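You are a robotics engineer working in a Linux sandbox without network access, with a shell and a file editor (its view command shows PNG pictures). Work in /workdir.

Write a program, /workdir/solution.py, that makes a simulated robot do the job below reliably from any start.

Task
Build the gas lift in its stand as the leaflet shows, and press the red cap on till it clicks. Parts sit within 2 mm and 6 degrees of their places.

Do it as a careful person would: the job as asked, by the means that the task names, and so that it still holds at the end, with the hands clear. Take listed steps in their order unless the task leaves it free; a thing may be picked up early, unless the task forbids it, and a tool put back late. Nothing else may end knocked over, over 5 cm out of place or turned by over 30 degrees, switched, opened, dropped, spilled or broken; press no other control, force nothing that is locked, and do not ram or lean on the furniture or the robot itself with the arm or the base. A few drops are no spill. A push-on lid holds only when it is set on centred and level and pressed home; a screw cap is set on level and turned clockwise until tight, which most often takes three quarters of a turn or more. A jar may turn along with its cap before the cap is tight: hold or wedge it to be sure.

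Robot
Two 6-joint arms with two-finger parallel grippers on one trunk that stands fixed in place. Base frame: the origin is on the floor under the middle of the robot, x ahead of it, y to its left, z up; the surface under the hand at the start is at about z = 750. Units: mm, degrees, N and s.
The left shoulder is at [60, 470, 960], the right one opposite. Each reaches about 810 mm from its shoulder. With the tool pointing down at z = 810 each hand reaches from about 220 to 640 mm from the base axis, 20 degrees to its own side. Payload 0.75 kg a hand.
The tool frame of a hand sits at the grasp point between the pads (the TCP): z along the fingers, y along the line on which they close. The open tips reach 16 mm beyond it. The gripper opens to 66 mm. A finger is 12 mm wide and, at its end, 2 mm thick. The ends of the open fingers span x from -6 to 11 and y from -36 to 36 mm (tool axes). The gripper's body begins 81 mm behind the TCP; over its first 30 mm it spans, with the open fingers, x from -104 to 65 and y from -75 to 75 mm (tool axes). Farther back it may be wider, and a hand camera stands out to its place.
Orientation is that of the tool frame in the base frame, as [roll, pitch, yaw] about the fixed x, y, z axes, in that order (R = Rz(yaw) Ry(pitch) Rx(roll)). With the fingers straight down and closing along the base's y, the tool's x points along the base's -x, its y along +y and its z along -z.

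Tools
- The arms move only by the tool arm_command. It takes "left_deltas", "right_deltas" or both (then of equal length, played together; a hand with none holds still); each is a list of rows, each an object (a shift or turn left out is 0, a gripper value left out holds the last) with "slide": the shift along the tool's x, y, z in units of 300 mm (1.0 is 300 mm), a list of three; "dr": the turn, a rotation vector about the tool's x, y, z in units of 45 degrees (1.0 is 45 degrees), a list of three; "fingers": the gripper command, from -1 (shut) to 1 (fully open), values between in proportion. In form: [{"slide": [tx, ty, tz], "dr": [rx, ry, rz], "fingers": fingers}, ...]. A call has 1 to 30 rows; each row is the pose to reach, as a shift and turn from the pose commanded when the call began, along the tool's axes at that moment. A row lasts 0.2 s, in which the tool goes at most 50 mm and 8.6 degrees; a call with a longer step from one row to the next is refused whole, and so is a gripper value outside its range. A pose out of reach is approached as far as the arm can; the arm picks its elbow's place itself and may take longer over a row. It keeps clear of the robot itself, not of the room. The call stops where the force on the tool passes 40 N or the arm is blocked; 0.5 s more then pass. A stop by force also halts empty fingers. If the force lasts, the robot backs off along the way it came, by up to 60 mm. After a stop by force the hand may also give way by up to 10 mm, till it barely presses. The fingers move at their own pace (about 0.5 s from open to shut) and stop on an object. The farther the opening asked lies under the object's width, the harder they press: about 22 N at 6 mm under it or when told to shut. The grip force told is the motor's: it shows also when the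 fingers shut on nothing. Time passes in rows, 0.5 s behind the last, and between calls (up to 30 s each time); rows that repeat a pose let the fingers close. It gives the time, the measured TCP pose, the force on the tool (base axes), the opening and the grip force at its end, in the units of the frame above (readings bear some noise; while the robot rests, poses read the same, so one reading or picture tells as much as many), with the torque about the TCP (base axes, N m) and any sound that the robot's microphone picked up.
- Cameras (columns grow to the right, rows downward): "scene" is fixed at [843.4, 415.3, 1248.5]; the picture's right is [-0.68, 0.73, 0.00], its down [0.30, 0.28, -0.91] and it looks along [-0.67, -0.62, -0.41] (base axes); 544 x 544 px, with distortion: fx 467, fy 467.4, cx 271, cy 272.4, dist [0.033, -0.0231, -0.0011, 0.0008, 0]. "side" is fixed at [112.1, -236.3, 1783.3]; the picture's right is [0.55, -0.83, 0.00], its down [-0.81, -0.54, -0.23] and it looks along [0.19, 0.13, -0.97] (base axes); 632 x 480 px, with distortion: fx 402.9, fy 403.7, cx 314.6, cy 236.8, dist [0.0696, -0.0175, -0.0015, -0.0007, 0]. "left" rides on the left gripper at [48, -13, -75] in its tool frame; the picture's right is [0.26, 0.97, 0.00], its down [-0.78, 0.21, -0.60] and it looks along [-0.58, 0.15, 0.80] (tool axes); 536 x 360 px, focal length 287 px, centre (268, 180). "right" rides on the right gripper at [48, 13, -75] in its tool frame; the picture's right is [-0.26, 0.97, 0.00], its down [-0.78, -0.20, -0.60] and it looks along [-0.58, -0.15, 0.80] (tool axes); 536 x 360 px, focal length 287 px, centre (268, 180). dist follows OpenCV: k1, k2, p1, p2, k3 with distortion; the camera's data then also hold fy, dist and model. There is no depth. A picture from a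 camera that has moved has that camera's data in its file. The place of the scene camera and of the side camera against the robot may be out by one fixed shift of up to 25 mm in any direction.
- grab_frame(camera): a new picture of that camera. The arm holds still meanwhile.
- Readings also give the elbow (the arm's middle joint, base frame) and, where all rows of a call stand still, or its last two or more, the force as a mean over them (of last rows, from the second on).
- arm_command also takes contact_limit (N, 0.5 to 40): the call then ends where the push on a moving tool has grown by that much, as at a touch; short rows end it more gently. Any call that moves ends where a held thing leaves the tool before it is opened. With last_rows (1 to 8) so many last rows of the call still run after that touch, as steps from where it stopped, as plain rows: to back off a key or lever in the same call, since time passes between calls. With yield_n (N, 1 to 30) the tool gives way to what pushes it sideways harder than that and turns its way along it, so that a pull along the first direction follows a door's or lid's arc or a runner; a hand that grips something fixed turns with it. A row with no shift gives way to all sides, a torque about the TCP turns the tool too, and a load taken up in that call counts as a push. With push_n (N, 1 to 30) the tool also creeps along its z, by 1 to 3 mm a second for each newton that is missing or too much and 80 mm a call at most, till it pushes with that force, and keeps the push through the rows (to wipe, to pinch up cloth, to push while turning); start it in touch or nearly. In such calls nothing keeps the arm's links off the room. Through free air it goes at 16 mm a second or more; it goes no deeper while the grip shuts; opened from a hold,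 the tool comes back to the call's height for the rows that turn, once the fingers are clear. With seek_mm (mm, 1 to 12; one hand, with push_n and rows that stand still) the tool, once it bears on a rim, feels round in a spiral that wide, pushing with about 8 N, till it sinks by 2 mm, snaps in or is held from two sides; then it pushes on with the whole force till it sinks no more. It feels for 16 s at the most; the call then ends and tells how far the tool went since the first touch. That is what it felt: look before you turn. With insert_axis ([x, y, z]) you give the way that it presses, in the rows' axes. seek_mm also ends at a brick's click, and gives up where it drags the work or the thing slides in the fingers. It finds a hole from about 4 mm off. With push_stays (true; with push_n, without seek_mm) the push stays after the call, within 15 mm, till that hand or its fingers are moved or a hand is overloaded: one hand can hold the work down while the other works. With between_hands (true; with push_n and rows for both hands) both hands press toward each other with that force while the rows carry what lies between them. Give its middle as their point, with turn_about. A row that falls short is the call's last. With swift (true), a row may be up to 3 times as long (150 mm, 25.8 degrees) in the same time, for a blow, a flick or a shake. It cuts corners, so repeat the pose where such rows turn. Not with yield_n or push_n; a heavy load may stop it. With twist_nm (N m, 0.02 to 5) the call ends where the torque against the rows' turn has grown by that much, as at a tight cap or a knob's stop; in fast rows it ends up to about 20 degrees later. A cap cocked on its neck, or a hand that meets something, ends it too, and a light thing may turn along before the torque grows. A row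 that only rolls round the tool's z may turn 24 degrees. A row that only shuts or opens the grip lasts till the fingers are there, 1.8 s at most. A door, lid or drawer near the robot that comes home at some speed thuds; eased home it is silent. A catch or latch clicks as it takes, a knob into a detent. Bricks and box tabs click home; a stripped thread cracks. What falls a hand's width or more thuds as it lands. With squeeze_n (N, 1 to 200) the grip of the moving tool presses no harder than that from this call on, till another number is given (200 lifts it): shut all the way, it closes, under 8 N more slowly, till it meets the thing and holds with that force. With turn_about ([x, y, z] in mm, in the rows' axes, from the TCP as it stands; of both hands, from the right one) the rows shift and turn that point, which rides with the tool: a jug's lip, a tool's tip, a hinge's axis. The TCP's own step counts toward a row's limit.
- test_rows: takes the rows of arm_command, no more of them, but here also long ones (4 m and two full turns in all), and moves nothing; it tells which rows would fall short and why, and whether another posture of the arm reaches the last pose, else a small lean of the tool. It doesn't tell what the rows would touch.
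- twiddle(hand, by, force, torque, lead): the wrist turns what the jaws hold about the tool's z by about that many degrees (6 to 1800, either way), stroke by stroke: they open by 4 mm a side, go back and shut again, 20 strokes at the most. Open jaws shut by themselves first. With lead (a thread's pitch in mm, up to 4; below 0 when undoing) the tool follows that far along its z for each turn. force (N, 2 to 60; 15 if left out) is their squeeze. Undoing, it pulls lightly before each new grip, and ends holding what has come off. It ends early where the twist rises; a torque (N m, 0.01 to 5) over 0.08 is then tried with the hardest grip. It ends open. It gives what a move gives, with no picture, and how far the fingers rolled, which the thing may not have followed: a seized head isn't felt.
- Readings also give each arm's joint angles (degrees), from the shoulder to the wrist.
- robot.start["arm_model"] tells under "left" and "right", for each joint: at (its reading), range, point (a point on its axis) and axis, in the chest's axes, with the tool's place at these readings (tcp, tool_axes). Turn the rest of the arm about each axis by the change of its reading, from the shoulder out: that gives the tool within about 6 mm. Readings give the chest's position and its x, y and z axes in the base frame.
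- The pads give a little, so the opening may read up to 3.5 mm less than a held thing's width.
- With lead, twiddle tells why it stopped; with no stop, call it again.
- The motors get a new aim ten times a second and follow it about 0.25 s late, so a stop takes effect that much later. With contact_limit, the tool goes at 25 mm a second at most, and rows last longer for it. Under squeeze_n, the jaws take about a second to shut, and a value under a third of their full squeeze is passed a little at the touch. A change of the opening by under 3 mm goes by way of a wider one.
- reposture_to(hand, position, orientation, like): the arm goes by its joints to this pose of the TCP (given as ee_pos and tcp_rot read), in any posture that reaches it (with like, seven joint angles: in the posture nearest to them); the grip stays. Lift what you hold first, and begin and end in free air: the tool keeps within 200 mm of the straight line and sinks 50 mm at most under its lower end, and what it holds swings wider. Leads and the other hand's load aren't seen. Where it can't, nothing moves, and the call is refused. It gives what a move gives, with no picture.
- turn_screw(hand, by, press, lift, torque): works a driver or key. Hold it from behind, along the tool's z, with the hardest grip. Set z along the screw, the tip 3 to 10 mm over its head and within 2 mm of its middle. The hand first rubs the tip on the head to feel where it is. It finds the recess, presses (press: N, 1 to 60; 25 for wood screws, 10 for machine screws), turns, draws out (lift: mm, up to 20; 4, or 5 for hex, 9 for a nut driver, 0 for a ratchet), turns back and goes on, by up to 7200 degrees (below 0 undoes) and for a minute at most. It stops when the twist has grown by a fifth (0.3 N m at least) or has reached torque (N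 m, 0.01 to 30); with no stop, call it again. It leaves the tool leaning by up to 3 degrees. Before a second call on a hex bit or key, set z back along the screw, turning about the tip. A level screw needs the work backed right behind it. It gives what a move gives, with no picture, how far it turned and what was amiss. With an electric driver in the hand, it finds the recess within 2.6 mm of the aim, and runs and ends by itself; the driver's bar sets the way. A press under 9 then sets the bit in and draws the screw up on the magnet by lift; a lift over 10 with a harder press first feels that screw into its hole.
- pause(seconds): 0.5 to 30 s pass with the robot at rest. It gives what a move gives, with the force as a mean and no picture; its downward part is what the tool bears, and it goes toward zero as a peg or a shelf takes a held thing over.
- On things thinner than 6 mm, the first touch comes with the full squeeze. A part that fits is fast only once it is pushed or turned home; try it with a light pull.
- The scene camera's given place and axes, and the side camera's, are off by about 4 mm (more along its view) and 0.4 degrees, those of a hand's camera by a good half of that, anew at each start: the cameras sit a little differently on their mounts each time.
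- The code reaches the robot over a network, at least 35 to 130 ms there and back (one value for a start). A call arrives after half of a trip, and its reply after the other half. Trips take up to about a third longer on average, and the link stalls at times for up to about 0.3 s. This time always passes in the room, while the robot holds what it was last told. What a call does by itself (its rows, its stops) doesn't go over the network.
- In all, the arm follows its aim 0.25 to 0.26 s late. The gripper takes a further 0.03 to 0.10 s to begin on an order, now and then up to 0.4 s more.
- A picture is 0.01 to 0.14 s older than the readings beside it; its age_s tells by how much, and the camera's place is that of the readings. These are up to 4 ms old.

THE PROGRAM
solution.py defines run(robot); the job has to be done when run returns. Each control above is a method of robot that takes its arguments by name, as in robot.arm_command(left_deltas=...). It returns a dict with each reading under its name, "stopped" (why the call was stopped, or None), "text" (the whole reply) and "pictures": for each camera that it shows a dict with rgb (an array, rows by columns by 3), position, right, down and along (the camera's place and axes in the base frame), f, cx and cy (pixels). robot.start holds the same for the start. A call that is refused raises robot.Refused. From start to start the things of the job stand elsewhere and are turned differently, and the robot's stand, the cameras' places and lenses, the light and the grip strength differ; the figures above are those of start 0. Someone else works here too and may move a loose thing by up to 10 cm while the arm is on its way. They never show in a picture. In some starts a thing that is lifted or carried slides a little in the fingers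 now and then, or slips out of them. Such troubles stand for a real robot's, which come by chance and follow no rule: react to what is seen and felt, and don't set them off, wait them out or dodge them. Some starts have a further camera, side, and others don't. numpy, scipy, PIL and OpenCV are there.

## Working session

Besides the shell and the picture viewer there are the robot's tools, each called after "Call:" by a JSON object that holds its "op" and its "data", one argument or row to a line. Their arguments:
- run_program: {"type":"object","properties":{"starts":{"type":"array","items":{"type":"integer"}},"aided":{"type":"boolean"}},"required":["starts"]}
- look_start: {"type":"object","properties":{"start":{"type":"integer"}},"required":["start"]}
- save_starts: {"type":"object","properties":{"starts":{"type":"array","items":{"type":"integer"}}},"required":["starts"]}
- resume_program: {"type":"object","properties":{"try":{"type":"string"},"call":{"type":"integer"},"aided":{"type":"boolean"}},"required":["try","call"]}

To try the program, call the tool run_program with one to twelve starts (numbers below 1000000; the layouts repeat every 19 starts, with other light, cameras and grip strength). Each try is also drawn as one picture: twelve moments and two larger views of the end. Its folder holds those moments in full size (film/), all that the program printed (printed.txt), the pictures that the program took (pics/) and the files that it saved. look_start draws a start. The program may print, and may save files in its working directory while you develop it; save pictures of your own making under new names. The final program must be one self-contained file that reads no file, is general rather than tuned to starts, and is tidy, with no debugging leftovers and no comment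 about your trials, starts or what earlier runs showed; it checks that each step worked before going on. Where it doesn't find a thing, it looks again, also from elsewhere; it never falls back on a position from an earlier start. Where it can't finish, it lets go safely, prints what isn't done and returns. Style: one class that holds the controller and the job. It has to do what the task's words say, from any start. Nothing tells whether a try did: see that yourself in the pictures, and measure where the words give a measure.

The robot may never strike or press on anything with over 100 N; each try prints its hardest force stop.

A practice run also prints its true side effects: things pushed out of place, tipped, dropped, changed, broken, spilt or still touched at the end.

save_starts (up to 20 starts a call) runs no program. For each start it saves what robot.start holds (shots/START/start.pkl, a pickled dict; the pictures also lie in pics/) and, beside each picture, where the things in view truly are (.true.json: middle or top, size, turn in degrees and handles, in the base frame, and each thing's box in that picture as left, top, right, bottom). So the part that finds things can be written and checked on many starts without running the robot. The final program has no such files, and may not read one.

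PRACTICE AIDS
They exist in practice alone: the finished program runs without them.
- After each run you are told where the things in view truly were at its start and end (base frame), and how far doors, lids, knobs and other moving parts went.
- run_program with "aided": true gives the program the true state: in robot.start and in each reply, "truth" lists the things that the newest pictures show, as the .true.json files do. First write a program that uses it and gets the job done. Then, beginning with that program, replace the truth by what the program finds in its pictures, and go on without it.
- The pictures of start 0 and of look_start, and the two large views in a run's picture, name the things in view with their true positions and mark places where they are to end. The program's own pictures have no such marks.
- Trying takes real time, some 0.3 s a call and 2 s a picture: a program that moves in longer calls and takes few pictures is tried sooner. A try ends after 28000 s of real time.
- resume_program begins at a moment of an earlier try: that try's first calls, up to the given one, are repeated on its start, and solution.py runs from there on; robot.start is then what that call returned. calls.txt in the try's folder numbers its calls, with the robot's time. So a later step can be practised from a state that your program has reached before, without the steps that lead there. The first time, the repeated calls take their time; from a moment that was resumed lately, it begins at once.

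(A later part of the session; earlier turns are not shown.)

```bash
cd /workdir; cat > ls_starts.py <<'E'
import pickle,json,glob,sys,numpy as np
for s in range(19):
    d=pickle.load(open(f'shots/{s}/start.pkl','rb'))
    th={}
    for f in glob.glob(f'shots/{s}/pics/*.true.json'):
        for t in json.load(open(f))['things']:
            th[(t['name'],tuple(t['centre']))]=t
    print('==',s,'L',d['left_ee_pos'],'R',d['right_ee_pos'],'chest',d['chest position'],'scene',d['pictures']['scene']['position'],d['pictures']['scene']['rgb'].shape,'side',d['pictures']['side']['position'] if 'side' in d['pictures'] else None, d['pictures']['left']['f'], d['pictures']['left']['rgb'].shape, d['arm_model']['left']['point'][1])
    for k,t in sorted(th.items()):
        if t['name'] in('height lever','rocking housing','tension knob'): continue
        print('   ',t['name'],t['centre'],t.get('size'),t.get('yaw'),t.get('tilt'),t.get('foot_top_z'))
E
python3 ls_starts.py
```

```text
== 0 L [345.9, 69.5, 964.4] R [498.3, -469.7, 958.7] chest [-0.1, 0.1, 960.0] scene [ 843.4  415.3 1248.5] (544, 544, 3) side [ 112.1 -236.3 1783.3] 287.2 (360, 536, 3) [60.0, 470.0, 0.0]
    ball cage [244.0, -165.0, 772.0] [26.0, 26.0, 5.0] -93.0 0 [770.0, 775.0]
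    bearing washer [241.0, -230.0, 771.0] [26.0, 26.0, 2.0] -93.0 0 [770.0, 772.0]
    bearing washer [248.0, -101.0, 771.0] [26.0, 26.0, 2.0] -93.0 0 [770.0, 772.0]
    gas cylinder [335.0, -50.0, 851.0] [28.0, 28.0, 179.0] -93.0 0 [762.0, 941.0]
    gas lift column [696.0, -384.0, 1078.0] None None None None
    gas lift leaflet [620.0, 40.0, 963.0] [420.0, 193.0, 265.0] -90.0 0 [830.0, 1095.0]
    gas lift parts board [291.0, -138.0, 766.0] [270.0, 160.0, 32.0] -93.0 0 [750.0, 782.0]
    gas lift stand [323.0, 171.0, 771.0] [130.0, 130.0, 42.0] -89.0 0 [750.0, 792.0]
    outer tube [205.0, -372.0, 775.0] [50.0, 50.0, 126.0] -3.0 90 [746.0, 804.0]
    retaining cap [277.0, 21.0, 761.0] [22.0, 22.0, 19.0] 5.0 90 [747.0, 774.0]
    rubber buffer [286.0, -232.0, 770.0] [26.0, 26.0, 16.0] -16.0 0 [762.0, 778.0]
    screw [486.0, 274.0, 821.0] [11.0, 11.0, 26.0] -90.0 0 [808.0, 834.0]
    tilt mechanism [680.0, -385.0, 773.0] [177.0, 242.0, 47.0] -86.0 0 [750.0, 797.0]
== 1 L [327.9, 131.8, 1052.4] R [261.2, -123.3, 1069.7] chest [0.0, 0.0, 960.0] scene [-219.4  507.4 1078.6] (544, 544, 3) side [ 811.1 -342.4 1539.3] 287.2 (360, 536, 3) [60.0, 470.0, 0.0]
    ball cage [355.0, -170.0, 772.0] [26.0, 26.0, 5.0] -90.0 0 [770.0, 775.0]
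    bearing washer [355.0, -235.0, 771.0] [26.0, 26.0, 2.0] -90.0 0 [770.0, 772.0]
    bearing washer [355.0, -105.0, 771.0] [26.0, 26.0, 2.0] -90.0 0 [770.0, 772.0]
    gas cylinder [440.0, -50.0, 851.0] [28.0, 28.0, 179.0] -90.0 0 [762.0, 941.0]
    gas lift leaflet [720.0, 40.0, 963.0] [420.0, 193.0, 265.0] -90.0 0 [830.0, 1095.0]
    gas lift parts board [400.0, -140.0, 766.0] [270.0, 160.0, 32.0] -90.0 0 [750.0, 782.0]
    gas lift stand [431.0, 173.0, 771.0] [130.0, 130.0, 42.0] 84.0 0 [750.0, 792.0]
    outer tube [356.0, -333.0, 813.0] [50.0, 50.0, 126.0] 31.0 0 [750.0, 876.0]
    retaining cap [303.0, -16.0, 759.0] [22.0, 22.0, 19.0] 43.0 0 [750.0, 769.0]
    rubber buffer [319.0, 117.0, 758.0] [26.0, 26.0, 16.0] -134.0 0 [750.0, 766.0]
    screw [586.0, 274.0, 821.0] [11.0, 11.0, 26.0] -90.0 0 [808.0, 834.0]
== 2 L [392.7, 228.6, 1029.8] R [346.9, -56.4, 1014.2] chest [-0.1, 0.1, 959.9] scene [  27.1 1098.7 1315.8] (544, 544, 3) side [ 916.8   75.5 1447.3] 287.2 (360, 536, 3) [60.0, 470.0, 0.0]
    ball cage [289.0, -38.0, 772.0] [26.0, 26.0, 5.0] -95.0 0 [770.0, 775.0]
    bearing washer [283.0, -103.0, 771.0] [26.0, 26.0, 2.0] -95.0 0 [770.0, 772.0]
    bearing washer [295.0, 27.0, 771.0] [26.0, 26.0, 2.0] -95.0 0 [770.0, 772.0]
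    chair seat [728.0, 182.0, 790.0] [473.0, 519.0, 80.0] -90.0 0 [750.0, 830.0]
    flat screwdriver [718.0, -92.0, 764.0] [212.0, 33.0, 28.0] 6.0 0 [750.0, 778.0]
    gas cylinder [384.0, 74.0, 851.0] [28.0, 28.0, 179.0] -95.0 0 [762.0, 941.0]
    gas lift leaflet [670.0, 140.0, 963.0] [420.0, 193.0, 265.0] -90.0 0 [830.0, 1095.0]
    gas lift parts board [337.0, -12.0, 766.0] [270.0, 160.0, 32.0] -95.0 0 [750.0, 782.0]
    gas lift stand [298.0, 247.0, 771.0] [130.0, 130.0, 42.0] 36.0 0 [750.0, 792.0]
    outer tube [383.0, -130.0, 825.0] [50.0, 50.0, 126.0] -104.0 0 [762.0, 888.0]
    retaining cap [379.0, -220.0, 759.0] [22.0, 22.0, 19.0] -147.0 0 [750.0, 769.0]
    rubber buffer [367.0, -41.0, 770.0] [26.0, 26.0, 16.0] 46.0 0 [762.0, 778.0]
    screw [536.0, 374.0, 821.0] [11.0, 11.0, 26.0] -90.0 0 [808.0, 834.0]
    screw [663.0, 367.0, 821.0] [11.0, 11.0, 26.0] -90.0 0 [808.0, 834.0]
== 3 L [315.8, 159.5, 1039.6] R [332.6, -116.2, 1004.5] chest [-0.0, -0.1, 960.0] scene [   65.9 -1104.8  1336.5] (544, 544, 3) side [ 864.3  413.8 1451.6] 287.2 (360, 536, 3) [60.0, 470.0, 0.0]
    ball cage [417.0, -126.0, 772.0] [26.0, 26.0, 5.0] -92.0 0 [770.0, 775.0]
    bearing washer [414.0, -191.0, 771.0] [26.0, 26.0, 2.0] -92.0 0 [770.0, 772.0]
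    bearing washer [420.0, -61.0, 771.0] [26.0, 26.0, 2.0] -92.0 0 [770.0, 772.0]
    gas cylinder [507.0, -10.0, 851.0] [28.0, 28.0, 179.0] -92.0 0 [762.0, 941.0]
    gas lift parts board [463.0, -98.0, 766.0] [270.0, 160.0, 32.0] -92.0 0 [750.0, 782.0]
    gas lift stand [448.0, 207.0, 771.0] [130.0, 130.0, 42.0] 111.0 0 [750.0, 792.0]
    outer tube [417.0, -339.0, 774.0] [50.0, 50.0, 126.0] 179.0 90 [744.0, 805.0]
    retaining cap [391.0, 73.0, 759.0] [22.0, 22.0, 19.0] -155.0 0 [750.0, 769.0]
    rubber buffer [477.0, 50.0, 764.0] [26.0, 26.0, 16.0] 79.0 32 [749.0, 778.0]
    screw [636.0, 324.0, 821.0] [11.0, 11.0, 26.0] -90.0 0 [808.0, 834.0]
== 4 L [350.0, 43.5, 962.8] R [330.3, -257.3, 1084.4] chest [0.1, -0.0, 959.7] scene [ 109.3 -835.8 1104.6] (544, 544, 3) side [ 986.3  101.8 1441.3] 287.2 (360, 536, 3) [60.0, 470.0, 0.0]
    ball cage [423.0, -213.0, 772.0] [26.0, 26.0, 5.0] -92.0 0 [770.0, 775.0]
    bearing washer [421.0, -278.0, 771.0] [26.0, 26.0, 2.0] -92.0 0 [770.0, 772.0]
    bearing washer [425.0, -148.0, 771.0] [26.0, 26.0, 2.0] -92.0 0 [770.0, 772.0]
    gas cylinder [511.0, -95.0, 851.0] [28.0, 28.0, 179.0] -92.0 0 [762.0, 941.0]
    gas lift leaflet [770.0, -10.0, 963.0] [420.0, 193.0, 265.0] -90.0 0 [830.0, 1095.0]
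    gas lift parts board [469.0, -184.0, 766.0] [270.0, 160.0, 32.0] -92.0 0 [750.0, 782.0]
    gas lift stand [448.0, 95.0, 771.0] [130.0, 130.0, 42.0] -101.0 0 [750.0, 792.0]
    outer tube [422.0, -81.0, 825.0] [50.0, 50.0, 126.0] 57.0 0 [762.0, 888.0]
    retaining cap [494.0, -24.0, 761.0] [22.0, 22.0, 19.0] 172.0 90 [747.0, 774.0]
    rubber buffer [355.0, -346.0, 758.0] [26.0, 26.0, 16.0] 10.0 0 [750.0, 766.0]
    screw [636.0, 224.0, 821.0] [11.0, 11.0, 26.0] -90.0 0 [808.0, 834.0]
== 5 L [279.5, 76.7, 1088.2] R [451.8, -304.5, 993.1] chest [0.0, 0.0, 960.0] scene [ 136.4 1096.3 1136.3] (544, 544, 3) side [-300.1 -814.4 1624.9] 287.2 (360, 536, 3) [60.0, 470.0, 0.0]
    ball cage [372.0, -117.0, 772.0] [26.0, 26.0, 5.0] -90.0 0 [770.0, 775.0]
    bearing washer [371.0, -52.0, 771.0] [26.0, 26.0, 2.0] -90.0 0 [770.0, 772.0]
    bearing washer [372.0, -182.0, 771.0] [26.0, 26.0, 2.0] -90.0 0 [770.0, 772.0]
    flat screwdriver [768.0, -142.0, 764.0] [212.0, 33.0, 28.0] 6.0 0 [750.0, 778.0]
    gas cylinder [456.0, 3.0, 851.0] [28.0, 28.0, 179.0] -90.0 0 [762.0, 941.0]
    gas lift column [796.0, -334.0, 1078.0] None None None None
    gas lift parts board [417.0, -87.0, 766.0] [270.0, 160.0, 32.0] -90.0 0 [750.0, 782.0]
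    gas lift stand [363.0, 167.0, 771.0] [130.0, 130.0, 42.0] 56.0 0 [750.0, 792.0]
    outer tube [482.0, -335.0, 775.0] [50.0, 50.0, 126.0] 2.0 90 [746.0, 804.0]
    retaining cap [351.0, -285.0, 759.0] [22.0, 22.0, 19.0] -92.0 0 [750.0, 769.0]
    rubber buffer [323.0, -139.0, 758.0] [26.0, 26.0, 16.0] 66.0 0 [750.0, 766.0]
    tilt mechanism [780.0, -335.0, 773.0] [177.0, 242.0, 47.0] -86.0 0 [750.0, 797.0]
== 6 L [270.2, 104.9, 1072.6] R [323.0, -143.3, 1055.0] chest [-0.1, -0.0, 960.2] scene [-188.2  506.8 1205.3] (544, 544, 3) side [ 143.2 -746.7 1328.1] 287.2 (360, 536, 3) [60.0, 470.0, 0.0]
    ball cage [301.0, -138.0, 772.0] [26.0, 26.0, 5.0] -87.0 0 [770.0, 775.0]
    bearing washer [297.0, -73.0, 771.0] [26.0, 26.0, 2.0] -87.0 0 [770.0, 772.0]
    bearing washer [304.0, -203.0, 771.0] [26.0, 26.0, 2.0] -87.0 0 [770.0, 772.0]
    gas cylinder [379.0, -13.0, 851.0] [28.0, 28.0, 179.0] -87.0 0 [762.0, 941.0]
    gas lift leaflet [670.0, 40.0, 963.0] [420.0, 193.0, 265.0] -90.0 0 [830.0, 1095.0]
    gas lift parts board [344.0, -106.0, 766.0] [270.0, 160.0, 32.0] -87.0 0 [750.0, 782.0]
    gas lift stand [317.0, 139.0, 771.0] [130.0, 130.0, 42.0] -15.0 0 [750.0, 792.0]
    outer tube [418.0, -313.0, 813.0] [50.0, 50.0, 126.0] -57.0 0 [750.0, 876.0]
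    retaining cap [254.0, -221.0, 759.0] [22.0, 22.0, 19.0] 141.0 0 [750.0, 769.0]
    rubber buffer [433.0, 113.0, 758.0] [26.0, 26.0, 16.0] -76.0 0 [750.0, 766.0]
    screw [536.0, 274.0, 821.0] [11.0, 11.0, 26.0] -90.0 0 [808.0, 834.0]
== 7 L [401.5, 212.7, 1001.9] R [383.5, -162.4, 965.7] chest [-0.0, 0.1, 960.1] scene [  88.7  677.4 1201.6] (544, 544, 3) side [-104.9  494.9 1838.7] 287.2 (360, 536, 3) [60.0, 470.0, 0.0]
    ball cage [310.0, -176.0, 772.0] [26.0, 26.0, 5.0] -95.0 0 [770.0, 775.0]
    bearing washer [304.0, -240.0, 771.0] [26.0, 26.0, 2.0] -95.0 0 [770.0, 772.0]
    bearing washer [315.0, -111.0, 771.0] [26.0, 26.0, 2.0] -95.0 0 [770.0, 772.0]
    flat screwdriver [718.0, -192.0, 764.0] [212.0, 33.0, 28.0] 6.0 0 [750.0, 778.0]
    gas cylinder [405.0, -64.0, 851.0] [28.0, 28.0, 179.0] -95.0 0 [762.0, 941.0]
    gas lift leaflet [670.0, 40.0, 963.0] [420.0, 193.0, 265.0] -90.0 0 [830.0, 1095.0]
    gas lift parts board [357.0, -150.0, 766.0] [270.0, 160.0, 32.0] -95.0 0 [750.0, 782.0]
    gas lift stand [361.0, 172.0, 771.0] [130.0, 130.0, 42.0] 161.0 0 [750.0, 792.0]
    outer tube [397.0, -153.0, 825.0] [50.0, 50.0, 126.0] -95.0 0 [762.0, 888.0]
    retaining cap [348.0, -29.0, 771.0] [22.0, 22.0, 19.0] -136.0 0 [762.0, 781.0]
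    rubber buffer [367.0, 25.0, 758.0] [26.0, 26.0, 16.0] 118.0 0 [750.0, 766.0]
    screw [536.0, 274.0, 821.0] [11.0, 11.0, 26.0] -90.0 0 [808.0, 834.0]
    screw [640.0, 419.0, 769.0] [11.0, 11.0, 26.0] -159.0 69 [759.0, 780.0]
    screw [642.0, 425.0, 766.0] [11.0, 11.0, 26.0] -45.0 83 [759.0, 774.0]
    screw [663.0, 267.0, 821.0] [11.0, 11.0, 26.0] -90.0 0 [808.0, 834.0]
== 8 L [334.8, 112.8, 1015.6] R [409.1, -232.5, 1020.3] chest [0.1, 0.1, 960.1] scene [ 293.9  655.8 1097.6] (544, 544, 3) side [ 836.   569.1 1759.5] 287.2 (360, 536, 3) [60.0, 470.0, 0.0]
    ball cage [425.0, -204.0, 772.0] [26.0, 26.0, 5.0] -89.0 0 [770.0, 775.0]
    bearing washer [424.0, -139.0, 771.0] [26.0, 26.0, 2.0] -89.0 0 [770.0, 772.0]
    bearing washer [426.0, -269.0, 771.0] [26.0, 26.0, 2.0] -89.0 0 [770.0, 772.0]
    flat screwdriver [818.0, -242.0, 764.0] [212.0, 33.0, 28.0] 6.0 0 [750.0, 778.0]
    gas cylinder [508.0, -82.0, 851.0] [28.0, 28.0, 179.0] -89.0 0 [762.0, 941.0]
    gas lift leaflet [770.0, -10.0, 963.0] [420.0, 193.0, 265.0] -90.0 0 [830.0, 1095.0]
    gas lift parts board [469.0, -173.0, 766.0] [270.0, 160.0, 32.0] -89.0 0 [750.0, 782.0]
    gas lift stand [418.0, 70.0, 771.0] [130.0, 130.0, 42.0] 89.0 0 [750.0, 792.0]
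    outer tube [489.0, -211.0, 825.0] [50.0, 50.0, 126.0] -159.0 0 [762.0, 888.0]
    retaining cap [420.0, -361.0, 759.0] [22.0, 22.0, 19.0] -123.0 0 [750.0, 769.0]
    rubber buffer [523.0, -2.0, 758.0] [26.0, 26.0, 16.0] -101.0 0 [750.0, 766.0]
    screw [636.0, 224.0, 821.0] [11.0, 11.0, 26.0] -90.0 0 [808.0, 834.0]
== 9 L [344.6, 72.0, 964.8] R [343.3, -334.1, 1064.0] chest [-0.1, 0.1, 960.0] scene [ 262.6 -872.8 1164.1] (544, 544, 3) side [ -105.1 -1220.7  1890. ] 287.2 (360, 536, 3) [60.0, 470.0, 0.0]
    ball cage [419.0, -264.0, 772.0] [26.0, 26.0, 5.0] -89.0 0 [770.0, 775.0]
    bearing washer [418.0, -199.0, 771.0] [26.0, 26.0, 2.0] -89.0 0 [770.0, 772.0]
    bearing washer [420.0, -329.0, 771.0] [26.0, 26.0, 2.0] -89.0 0 [770.0, 772.0]
    gas cylinder [502.0, -143.0, 851.0] [28.0, 28.0, 179.0] -89.0 0 [762.0, 941.0]
    gas lift leaflet [770.0, -60.0, 963.0] [420.0, 193.0, 265.0] -90.0 0 [830.0, 1095.0]
    gas lift parts board [464.0, -234.0, 766.0] [270.0, 160.0, 32.0] -89.0 0 [750.0, 782.0]
    gas lift stand [425.0, 71.0, 771.0] [130.0, 130.0, 42.0] -137.0 0 [750.0, 792.0]
    outer tube [465.0, -410.0, 813.0] [50.0, 50.0, 126.0] -96.0 0 [750.0, 876.0]
    retaining cap [340.0, -142.0, 759.0] [22.0, 22.0, 19.0] 17.0 0 [750.0, 769.0]
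    rubber buffer [463.0, -87.0, 764.0] [26.0, 26.0, 16.0] -83.0 35 [749.0, 779.0]
    screw [636.0, 174.0, 821.0] [11.0, 11.0, 26.0] -90.0 0 [808.0, 834.0]
== 10 L [350.8, 23.6, 963.2] R [337.7, -327.3, 1031.9] chest [0.1, 0.1, 960.0] scene [ 233.5  667.7 1048.3] (544, 544, 3) side [ 162.2 -130.8 1735.7] 287.2 (360, 536, 3) [60.0, 470.0, 0.0]
    ball cage [255.0, -270.0, 772.0] [26.0, 26.0, 5.0] -90.0 0 [770.0, 775.0]
    bearing washer [255.0, -335.0, 771.0] [26.0, 26.0, 2.0] -90.0 0 [770.0, 772.0]
    bearing washer [255.0, -205.0, 771.0] [26.0, 26.0, 2.0] -90.0 0 [770.0, 772.0]
    chair seat [678.0, -18.0, 790.0] [473.0, 519.0, 80.0] -90.0 0 [750.0, 830.0]
    flat screwdriver [668.0, -292.0, 764.0] [212.0, 33.0, 28.0] 6.0 0 [750.0, 778.0]
    gas cylinder [340.0, -150.0, 851.0] [28.0, 28.0, 179.0] -90.0 0 [762.0, 941.0]
    gas lift column [696.0, -484.0, 1078.0] None None None None
    gas lift leaflet [620.0, -60.0, 963.0] [420.0, 193.0, 265.0] -90.0 0 [830.0, 1095.0]
    gas lift parts board [300.0, -240.0, 766.0] [270.0, 160.0, 32.0] -90.0 0 [750.0, 782.0]
    gas lift stand [289.0, 82.0, 771.0] [130.0, 130.0, 42.0] 9.0 0 [750.0, 792.0]
    outer tube [291.0, -55.0, 813.0] [50.0, 50.0, 126.0] 72.0 0 [750.0, 876.0]
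    retaining cap [207.0, -240.0, 759.0] [22.0, 22.0, 19.0] -140.0 0 [750.0, 769.0]
    rubber buffer [245.0, -399.0, 758.0] [26.0, 26.0, 16.0] -20.0 0 [750.0, 766.0]
    screw [486.0, 174.0, 821.0] [11.0, 11.0, 26.0] -90.0 0 [808.0, 834.0]
== 11 L [328.5, 131.2, 1031.2] R [275.6, -84.3, 1078.7] chest [0.1, 0.0, 960.0] scene [ 144.4 -843.4 1092.9] (544, 544, 3) side [ 744.4  323.6 1596.3] 287.2 (360, 536, 3) [60.0, 470.0, 0.0]
    ball cage [340.0, -133.0, 772.0] [26.0, 26.0, 5.0] -90.0 0 [770.0, 775.0]
    bearing washer [340.0, -198.0, 771.0] [26.0, 26.0, 2.0] -90.0 0 [770.0, 772.0]
    bearing washer [340.0, -68.0, 771.0] [26.0, 26.0, 2.0] -90.0 0 [770.0, 772.0]
    gas cylinder [425.0, -13.0, 851.0] [28.0, 28.0, 179.0] -90.0 0 [762.0, 941.0]
    gas lift leaflet [720.0, 90.0, 963.0] [420.0, 193.0, 265.0] -90.0 0 [830.0, 1095.0]
    gas lift parts board [385.0, -103.0, 766.0] [270.0, 160.0, 32.0] -90.0 0 [750.0, 782.0]
    gas lift stand [425.0, 225.0, 771.0] [130.0, 130.0, 42.0] -82.0 0 [750.0, 792.0]
    outer tube [514.0, -303.0, 775.0] [50.0, 50.0, 126.0] 34.0 90 [740.0, 810.0]
    retaining cap [336.0, 72.0, 759.0] [22.0, 22.0, 19.0] 54.0 0 [750.0, 769.0]
    rubber buffer [373.0, -3.0, 770.0] [26.0, 26.0, 16.0] 18.0 0 [762.0, 778.0]
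    screw [586.0, 324.0, 821.0] [11.0, 11.0, 26.0] -90.0 0 [808.0, 834.0]
== 12 L [315.1, 161.6, 1088.2] R [333.1, -114.8, 993.9] chest [-0.2, -0.1, 960.0] scene [ 254.7 -759.2 1149.3] (544, 544, 3) side [ 419.2  804.6 1822.1] 287.2 (360, 536, 3) [60.0, 470.0, 0.0]
    ball cage [405.0, -70.0, 772.0] [26.0, 26.0, 5.0] -90.0 0 [770.0, 775.0]
    bearing washer [405.0, -135.0, 771.0] [26.0, 26.0, 2.0] -90.0 0 [770.0, 772.0]
    bearing washer [405.0, -5.0, 771.0] [26.0, 26.0, 2.0] -90.0 0 [770.0, 772.0]
    gas cylinder [490.0, 50.0, 851.0] [28.0, 28.0, 179.0] -90.0 0 [762.0, 941.0]
    gas lift parts board [450.0, -40.0, 766.0] [270.0, 160.0, 32.0] -90.0 0 [750.0, 782.0]
    gas lift stand [441.0, 235.0, 771.0] [130.0, 130.0, 42.0] -134.0 0 [750.0, 792.0]
    outer tube [484.0, -231.0, 813.0] [50.0, 50.0, 126.0] -142.0 0 [750.0, 876.0]
    retaining cap [354.0, -131.0, 759.0] [22.0, 22.0, 19.0] -42.0 0 [750.0, 769.0]
    rubber buffer [344.0, -33.0, 758.0] [26.0, 26.0, 16.0] -61.0 0 [750.0, 766.0]
== 13 L [348.4, 57.9, 964.2] R [396.2, -272.0, 1017.5] chest [-0.1, -0.4, 959.9] scene [ 165.8 -874.5 1181.8] (544, 544, 3) side [ 878.8  -46.5 1463.2] 287.2 (360, 536, 3) [60.0, 470.0, 0.0]
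    ball cage [293.0, -258.0, 772.0] [26.0, 26.0, 5.0] -89.0 0 [770.0, 775.0]
    bearing washer [292.0, -193.0, 771.0] [26.0, 26.0, 2.0] -89.0 0 [770.0, 772.0]
    bearing washer [294.0, -323.0, 771.0] [26.0, 26.0, 2.0] -89.0 0 [770.0, 772.0]
    chair seat [728.0, -18.0, 790.0] [473.0, 519.0, 80.0] -90.0 0 [750.0, 830.0]
    flat screwdriver [718.0, -292.0, 764.0] [212.0, 33.0, 28.0] 6.0 0 [750.0, 778.0]
    gas cylinder [376.0, -137.0, 851.0] [28.0, 28.0, 179.0] -89.0 0 [762.0, 941.0]
    gas lift leaflet [670.0, -60.0, 963.0] [420.0, 193.0, 265.0] -90.0 0 [830.0, 1095.0]
    gas lift parts board [337.0, -228.0, 766.0] [270.0, 160.0, 32.0] -89.0 0 [750.0, 782.0]
    gas lift stand [363.0, -4.0, 771.0] [130.0, 130.0, 42.0] 174.0 0 [750.0, 792.0]
    outer tube [393.0, -192.0, 825.0] [50.0, 50.0, 126.0] 178.0 0 [762.0, 888.0]
    retaining cap [408.0, -259.0, 771.0] [22.0, 22.0, 19.0] -7.0 0 [762.0, 781.0]
    rubber buffer [251.0, -17.0, 758.0] [26.0, 26.0, 16.0] 134.0 0 [750.0, 766.0]
    screw [536.0, 174.0, 821.0] [11.0, 11.0, 26.0] -90.0 0 [808.0, 834.0]
== 14 L [384.6, 161.0, 965.8] R [275.6, -88.3, 1076.5] chest [-0.0, 0.1, 959.9] scene [  54.1 -688.8 1260. ] (544, 544, 3) side [ 830.5  126.4 1526.4] 287.2 (360, 536, 3) [60.0, 470.0, 0.0]
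    ball cage [303.0, -118.0, 772.0] [26.0, 26.0, 5.0] -89.0 0 [770.0, 775.0]
    bearing washer [303.0, -53.0, 771.0] [26.0, 26.0, 2.0] -89.0 0 [770.0, 772.0]
    bearing washer [304.0, -183.0, 771.0] [26.0, 26.0, 2.0] -89.0 0 [770.0, 772.0]
    chair seat [728.0, 132.0, 790.0] [473.0, 519.0, 80.0] -90.0 0 [750.0, 830.0]
    gas cylinder [387.0, 3.0, 851.0] [28.0, 28.0, 179.0] -89.0 0 [762.0, 941.0]
    gas lift leaflet [670.0, 90.0, 963.0] [420.0, 193.0, 265.0] -90.0 0 [830.0, 1095.0]
    gas lift parts board [348.0, -88.0, 766.0] [270.0, 160.0, 32.0] -89.0 0 [750.0, 782.0]
    gas lift stand [313.0, 231.0, 771.0] [130.0, 130.0, 42.0] 92.0 0 [750.0, 792.0]
    outer tube [413.0, -263.0, 813.0] [50.0, 50.0, 126.0] -23.0 0 [750.0, 876.0]
    retaining cap [391.0, -131.0, 771.0] [22.0, 22.0, 19.0] 97.0 0 [762.0, 781.0]
    rubber buffer [282.0, 36.0, 770.0] [26.0, 26.0, 16.0] 128.0 0 [762.0, 778.0]
    screw [536.0, 324.0, 821.0] [11.0, 11.0, 26.0] -90.0 0 [808.0, 834.0]
== 15 L [346.7, 235.2, 1092.5] R [344.2, -75.6, 1014.9] chest [-0.1, 0.1, 960.1] scene [  57.4 -716.9 1172.1] (544, 544, 3) side [ 725.4 -827.7 1606.2] 287.2 (360, 536, 3) [60.0, 470.0, 0.0]
    ball cage [292.0, -116.0, 772.0] [26.0, 26.0, 5.0] -85.0 0 [770.0, 775.0]
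    bearing washer [286.0, -51.0, 771.0] [26.0, 26.0, 2.0] -85.0 0 [770.0, 772.0]
    bearing washer [298.0, -180.0, 771.0] [26.0, 26.0, 2.0] -85.0 0 [770.0, 772.0]
    flat screwdriver [718.0, -142.0, 764.0] [212.0, 33.0, 28.0] 6.0 0 [750.0, 778.0]
    gas cylinder [365.0, 12.0, 851.0] [28.0, 28.0, 179.0] -85.0 0 [762.0, 941.0]
    gas lift leaflet [670.0, 90.0, 963.0] [420.0, 193.0, 265.0] -90.0 0 [830.0, 1095.0]
    gas lift parts board [334.0, -82.0, 766.0] [270.0, 160.0, 32.0] -85.0 0 [750.0, 782.0]
    gas lift stand [369.0, 228.0, 771.0] [130.0, 130.0, 42.0] 3.0 0 [750.0, 792.0]
    outer tube [356.0, -112.0, 825.0] [50.0, 50.0, 126.0] -107.0 0 [762.0, 888.0]
    retaining cap [365.0, -277.0, 759.0] [22.0, 22.0, 19.0] -110.0 0 [750.0, 769.0]
    rubber buffer [332.0, 112.0, 758.0] [26.0, 26.0, 16.0] 141.0 0 [750.0, 766.0]
    screw [536.0, 324.0, 821.0] [11.0, 11.0, 26.0] -90.0 0 [808.0, 834.0]
== 16 L [279.6, 77.1, 1071.4] R [358.6, -213.6, 994.7] chest [-0.1, -0.1, 960.0] scene [ 230.3 -693.4 1207.2] (544, 544, 3) side [ 346.3  604.4 1401.1] 287.2 (360, 536, 3) [60.0, 470.0, 0.0]
    ball cage [425.0, -188.0, 772.0] [26.0, 26.0, 5.0] -90.0 0 [770.0, 775.0]
    bearing washer [425.0, -253.0, 771.0] [26.0, 26.0, 2.0] -90.0 0 [770.0, 772.0]
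    bearing washer [426.0, -123.0, 771.0] [26.0, 26.0, 2.0] -90.0 0 [770.0, 772.0]
    gas cylinder [511.0, -68.0, 851.0] [28.0, 28.0, 179.0] -90.0 0 [762.0, 941.0]
    gas lift parts board [471.0, -158.0, 766.0] [270.0, 160.0, 32.0] -90.0 0 [750.0, 782.0]
    gas lift stand [400.0, 174.0, 771.0] [130.0, 130.0, 42.0] 140.0 0 [750.0, 792.0]
    outer tube [511.0, -158.0, 825.0] [50.0, 50.0, 126.0] -90.0 0 [762.0, 888.0]
    retaining cap [348.0, -88.0, 759.0] [22.0, 22.0, 19.0] 110.0 0 [750.0, 769.0]
    rubber buffer [466.0, -101.0, 770.0] [26.0, 26.0, 16.0] 88.0 0 [762.0, 778.0]
== 17 L [310.8, 169.6, 1052.5] R [341.2, -85.8, 992.0] chest [-0.0, 0.0, 960.0] scene [ 202.4  794.3 1169.5] (544, 544, 3) side [ 678.7  503.7 1526.4] 287.2 (360, 536, 3) [60.0, 470.0, 0.0]
    ball cage [369.0, -118.0, 772.0] [26.0, 26.0, 5.0] -93.0 0 [770.0, 775.0]
    bearing washer [366.0, -183.0, 771.0] [26.0, 26.0, 2.0] -93.0 0 [770.0, 772.0]
    bearing washer [373.0, -53.0, 771.0] [26.0, 26.0, 2.0] -93.0 0 [770.0, 772.0]
    flat screwdriver [768.0, -142.0, 764.0] [212.0, 33.0, 28.0] 6.0 0 [750.0, 778.0]
    gas cylinder [461.0, -3.0, 851.0] [28.0, 28.0, 179.0] -93.0 0 [762.0, 941.0]
    gas lift leaflet [720.0, 90.0, 963.0] [420.0, 193.0, 265.0] -90.0 0 [830.0, 1095.0]
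    gas lift parts board [416.0, -91.0, 766.0] [270.0, 160.0, 32.0] -93.0 0 [750.0, 782.0]
    gas lift stand [340.0, 268.0, 771.0] [130.0, 130.0, 42.0] 159.0 0 [750.0, 792.0]
    outer tube [458.0, -337.0, 775.0] [50.0, 50.0, 126.0] 32.0 90 [740.0, 810.0]
    retaining cap [457.0, 60.0, 761.0] [22.0, 22.0, 19.0] -5.0 87 [746.0, 775.0]
    rubber buffer [302.0, -52.0, 758.0] [26.0, 26.0, 16.0] 92.0 0 [750.0, 766.0]
    screw [586.0, 324.0, 821.0] [11.0, 11.0, 26.0] -90.0 0 [808.0, 834.0]
== 18 L [259.9, 128.4, 1086.8] R [314.4, -161.1, 1064.8] chest [0.1, 0.0, 960.0] scene [ 223.7 -669.  1204.4] (544, 544, 3) side [ 536.   528.8 1507.7] 287.2 (360, 536, 3) [60.0, 470.0, 0.0]
    ball cage [345.0, -147.0, 772.0] [26.0, 26.0, 5.0] -83.0 0 [770.0, 775.0]
    bearing washer [337.0, -83.0, 771.0] [26.0, 26.0, 2.0] -83.0 0 [770.0, 772.0]
    bearing washer [353.0, -212.0, 771.0] [26.0, 26.0, 2.0] -83.0 0 [770.0, 772.0]
    gas cylinder [415.0, -18.0, 851.0] [28.0, 28.0, 179.0] -83.0 0 [762.0, 941.0]
    gas lift parts board [386.0, -112.0, 766.0] [270.0, 160.0, 32.0] -83.0 0 [750.0, 782.0]
    gas lift stand [395.0, 245.0, 771.0] [130.0, 130.0, 42.0] 178.0 0 [750.0, 792.0]
    outer tube [426.0, -107.0, 825.0] [50.0, 50.0, 126.0] -83.0 0 [762.0, 888.0]
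    retaining cap [306.0, 67.0, 759.0] [22.0, 22.0, 19.0] 132.0 0 [750.0, 769.0]
    rubber buffer [472.0, -211.0, 770.0] [26.0, 26.0, 16.0] -112.0 0 [762.0, 778.0]
```

```bash
cd /workdir; mkdir -p my; python3 -c "
import pickle,cv2,numpy as np
for cam in ['scene','side']:
  for part in range(4):
    ims=[]
    for s in range(part*6,min(19,part*6+6)):
        d=pickle.load(open(f'shots/{s}/start.pkl','rb'))
        im=d['pictures'][cam]['rgb'][:,:,::-1].copy()
        c=np.zeros((560,640,3),np.uint8); h,w=im.shape[:2]
        sc=min(560/h,640/w,1); im=cv2.resize(im,None,fx=sc,fy=sc); h,w=im.shape[:2]
        c[:h,:w]=im
        cv2.putText(c,str(s),(5,25),0,1,(0,255,0),2)
        ims.append(c)
    while len(ims)<6: ims.append(np.zeros_like(ims[0]))
    cv2.imwrite(f'my/{cam}_{part}.png',np.vstack([np.hstack(ims[:3]),np.hstack(ims[3:])]))
"
```

```text
(no output)
```

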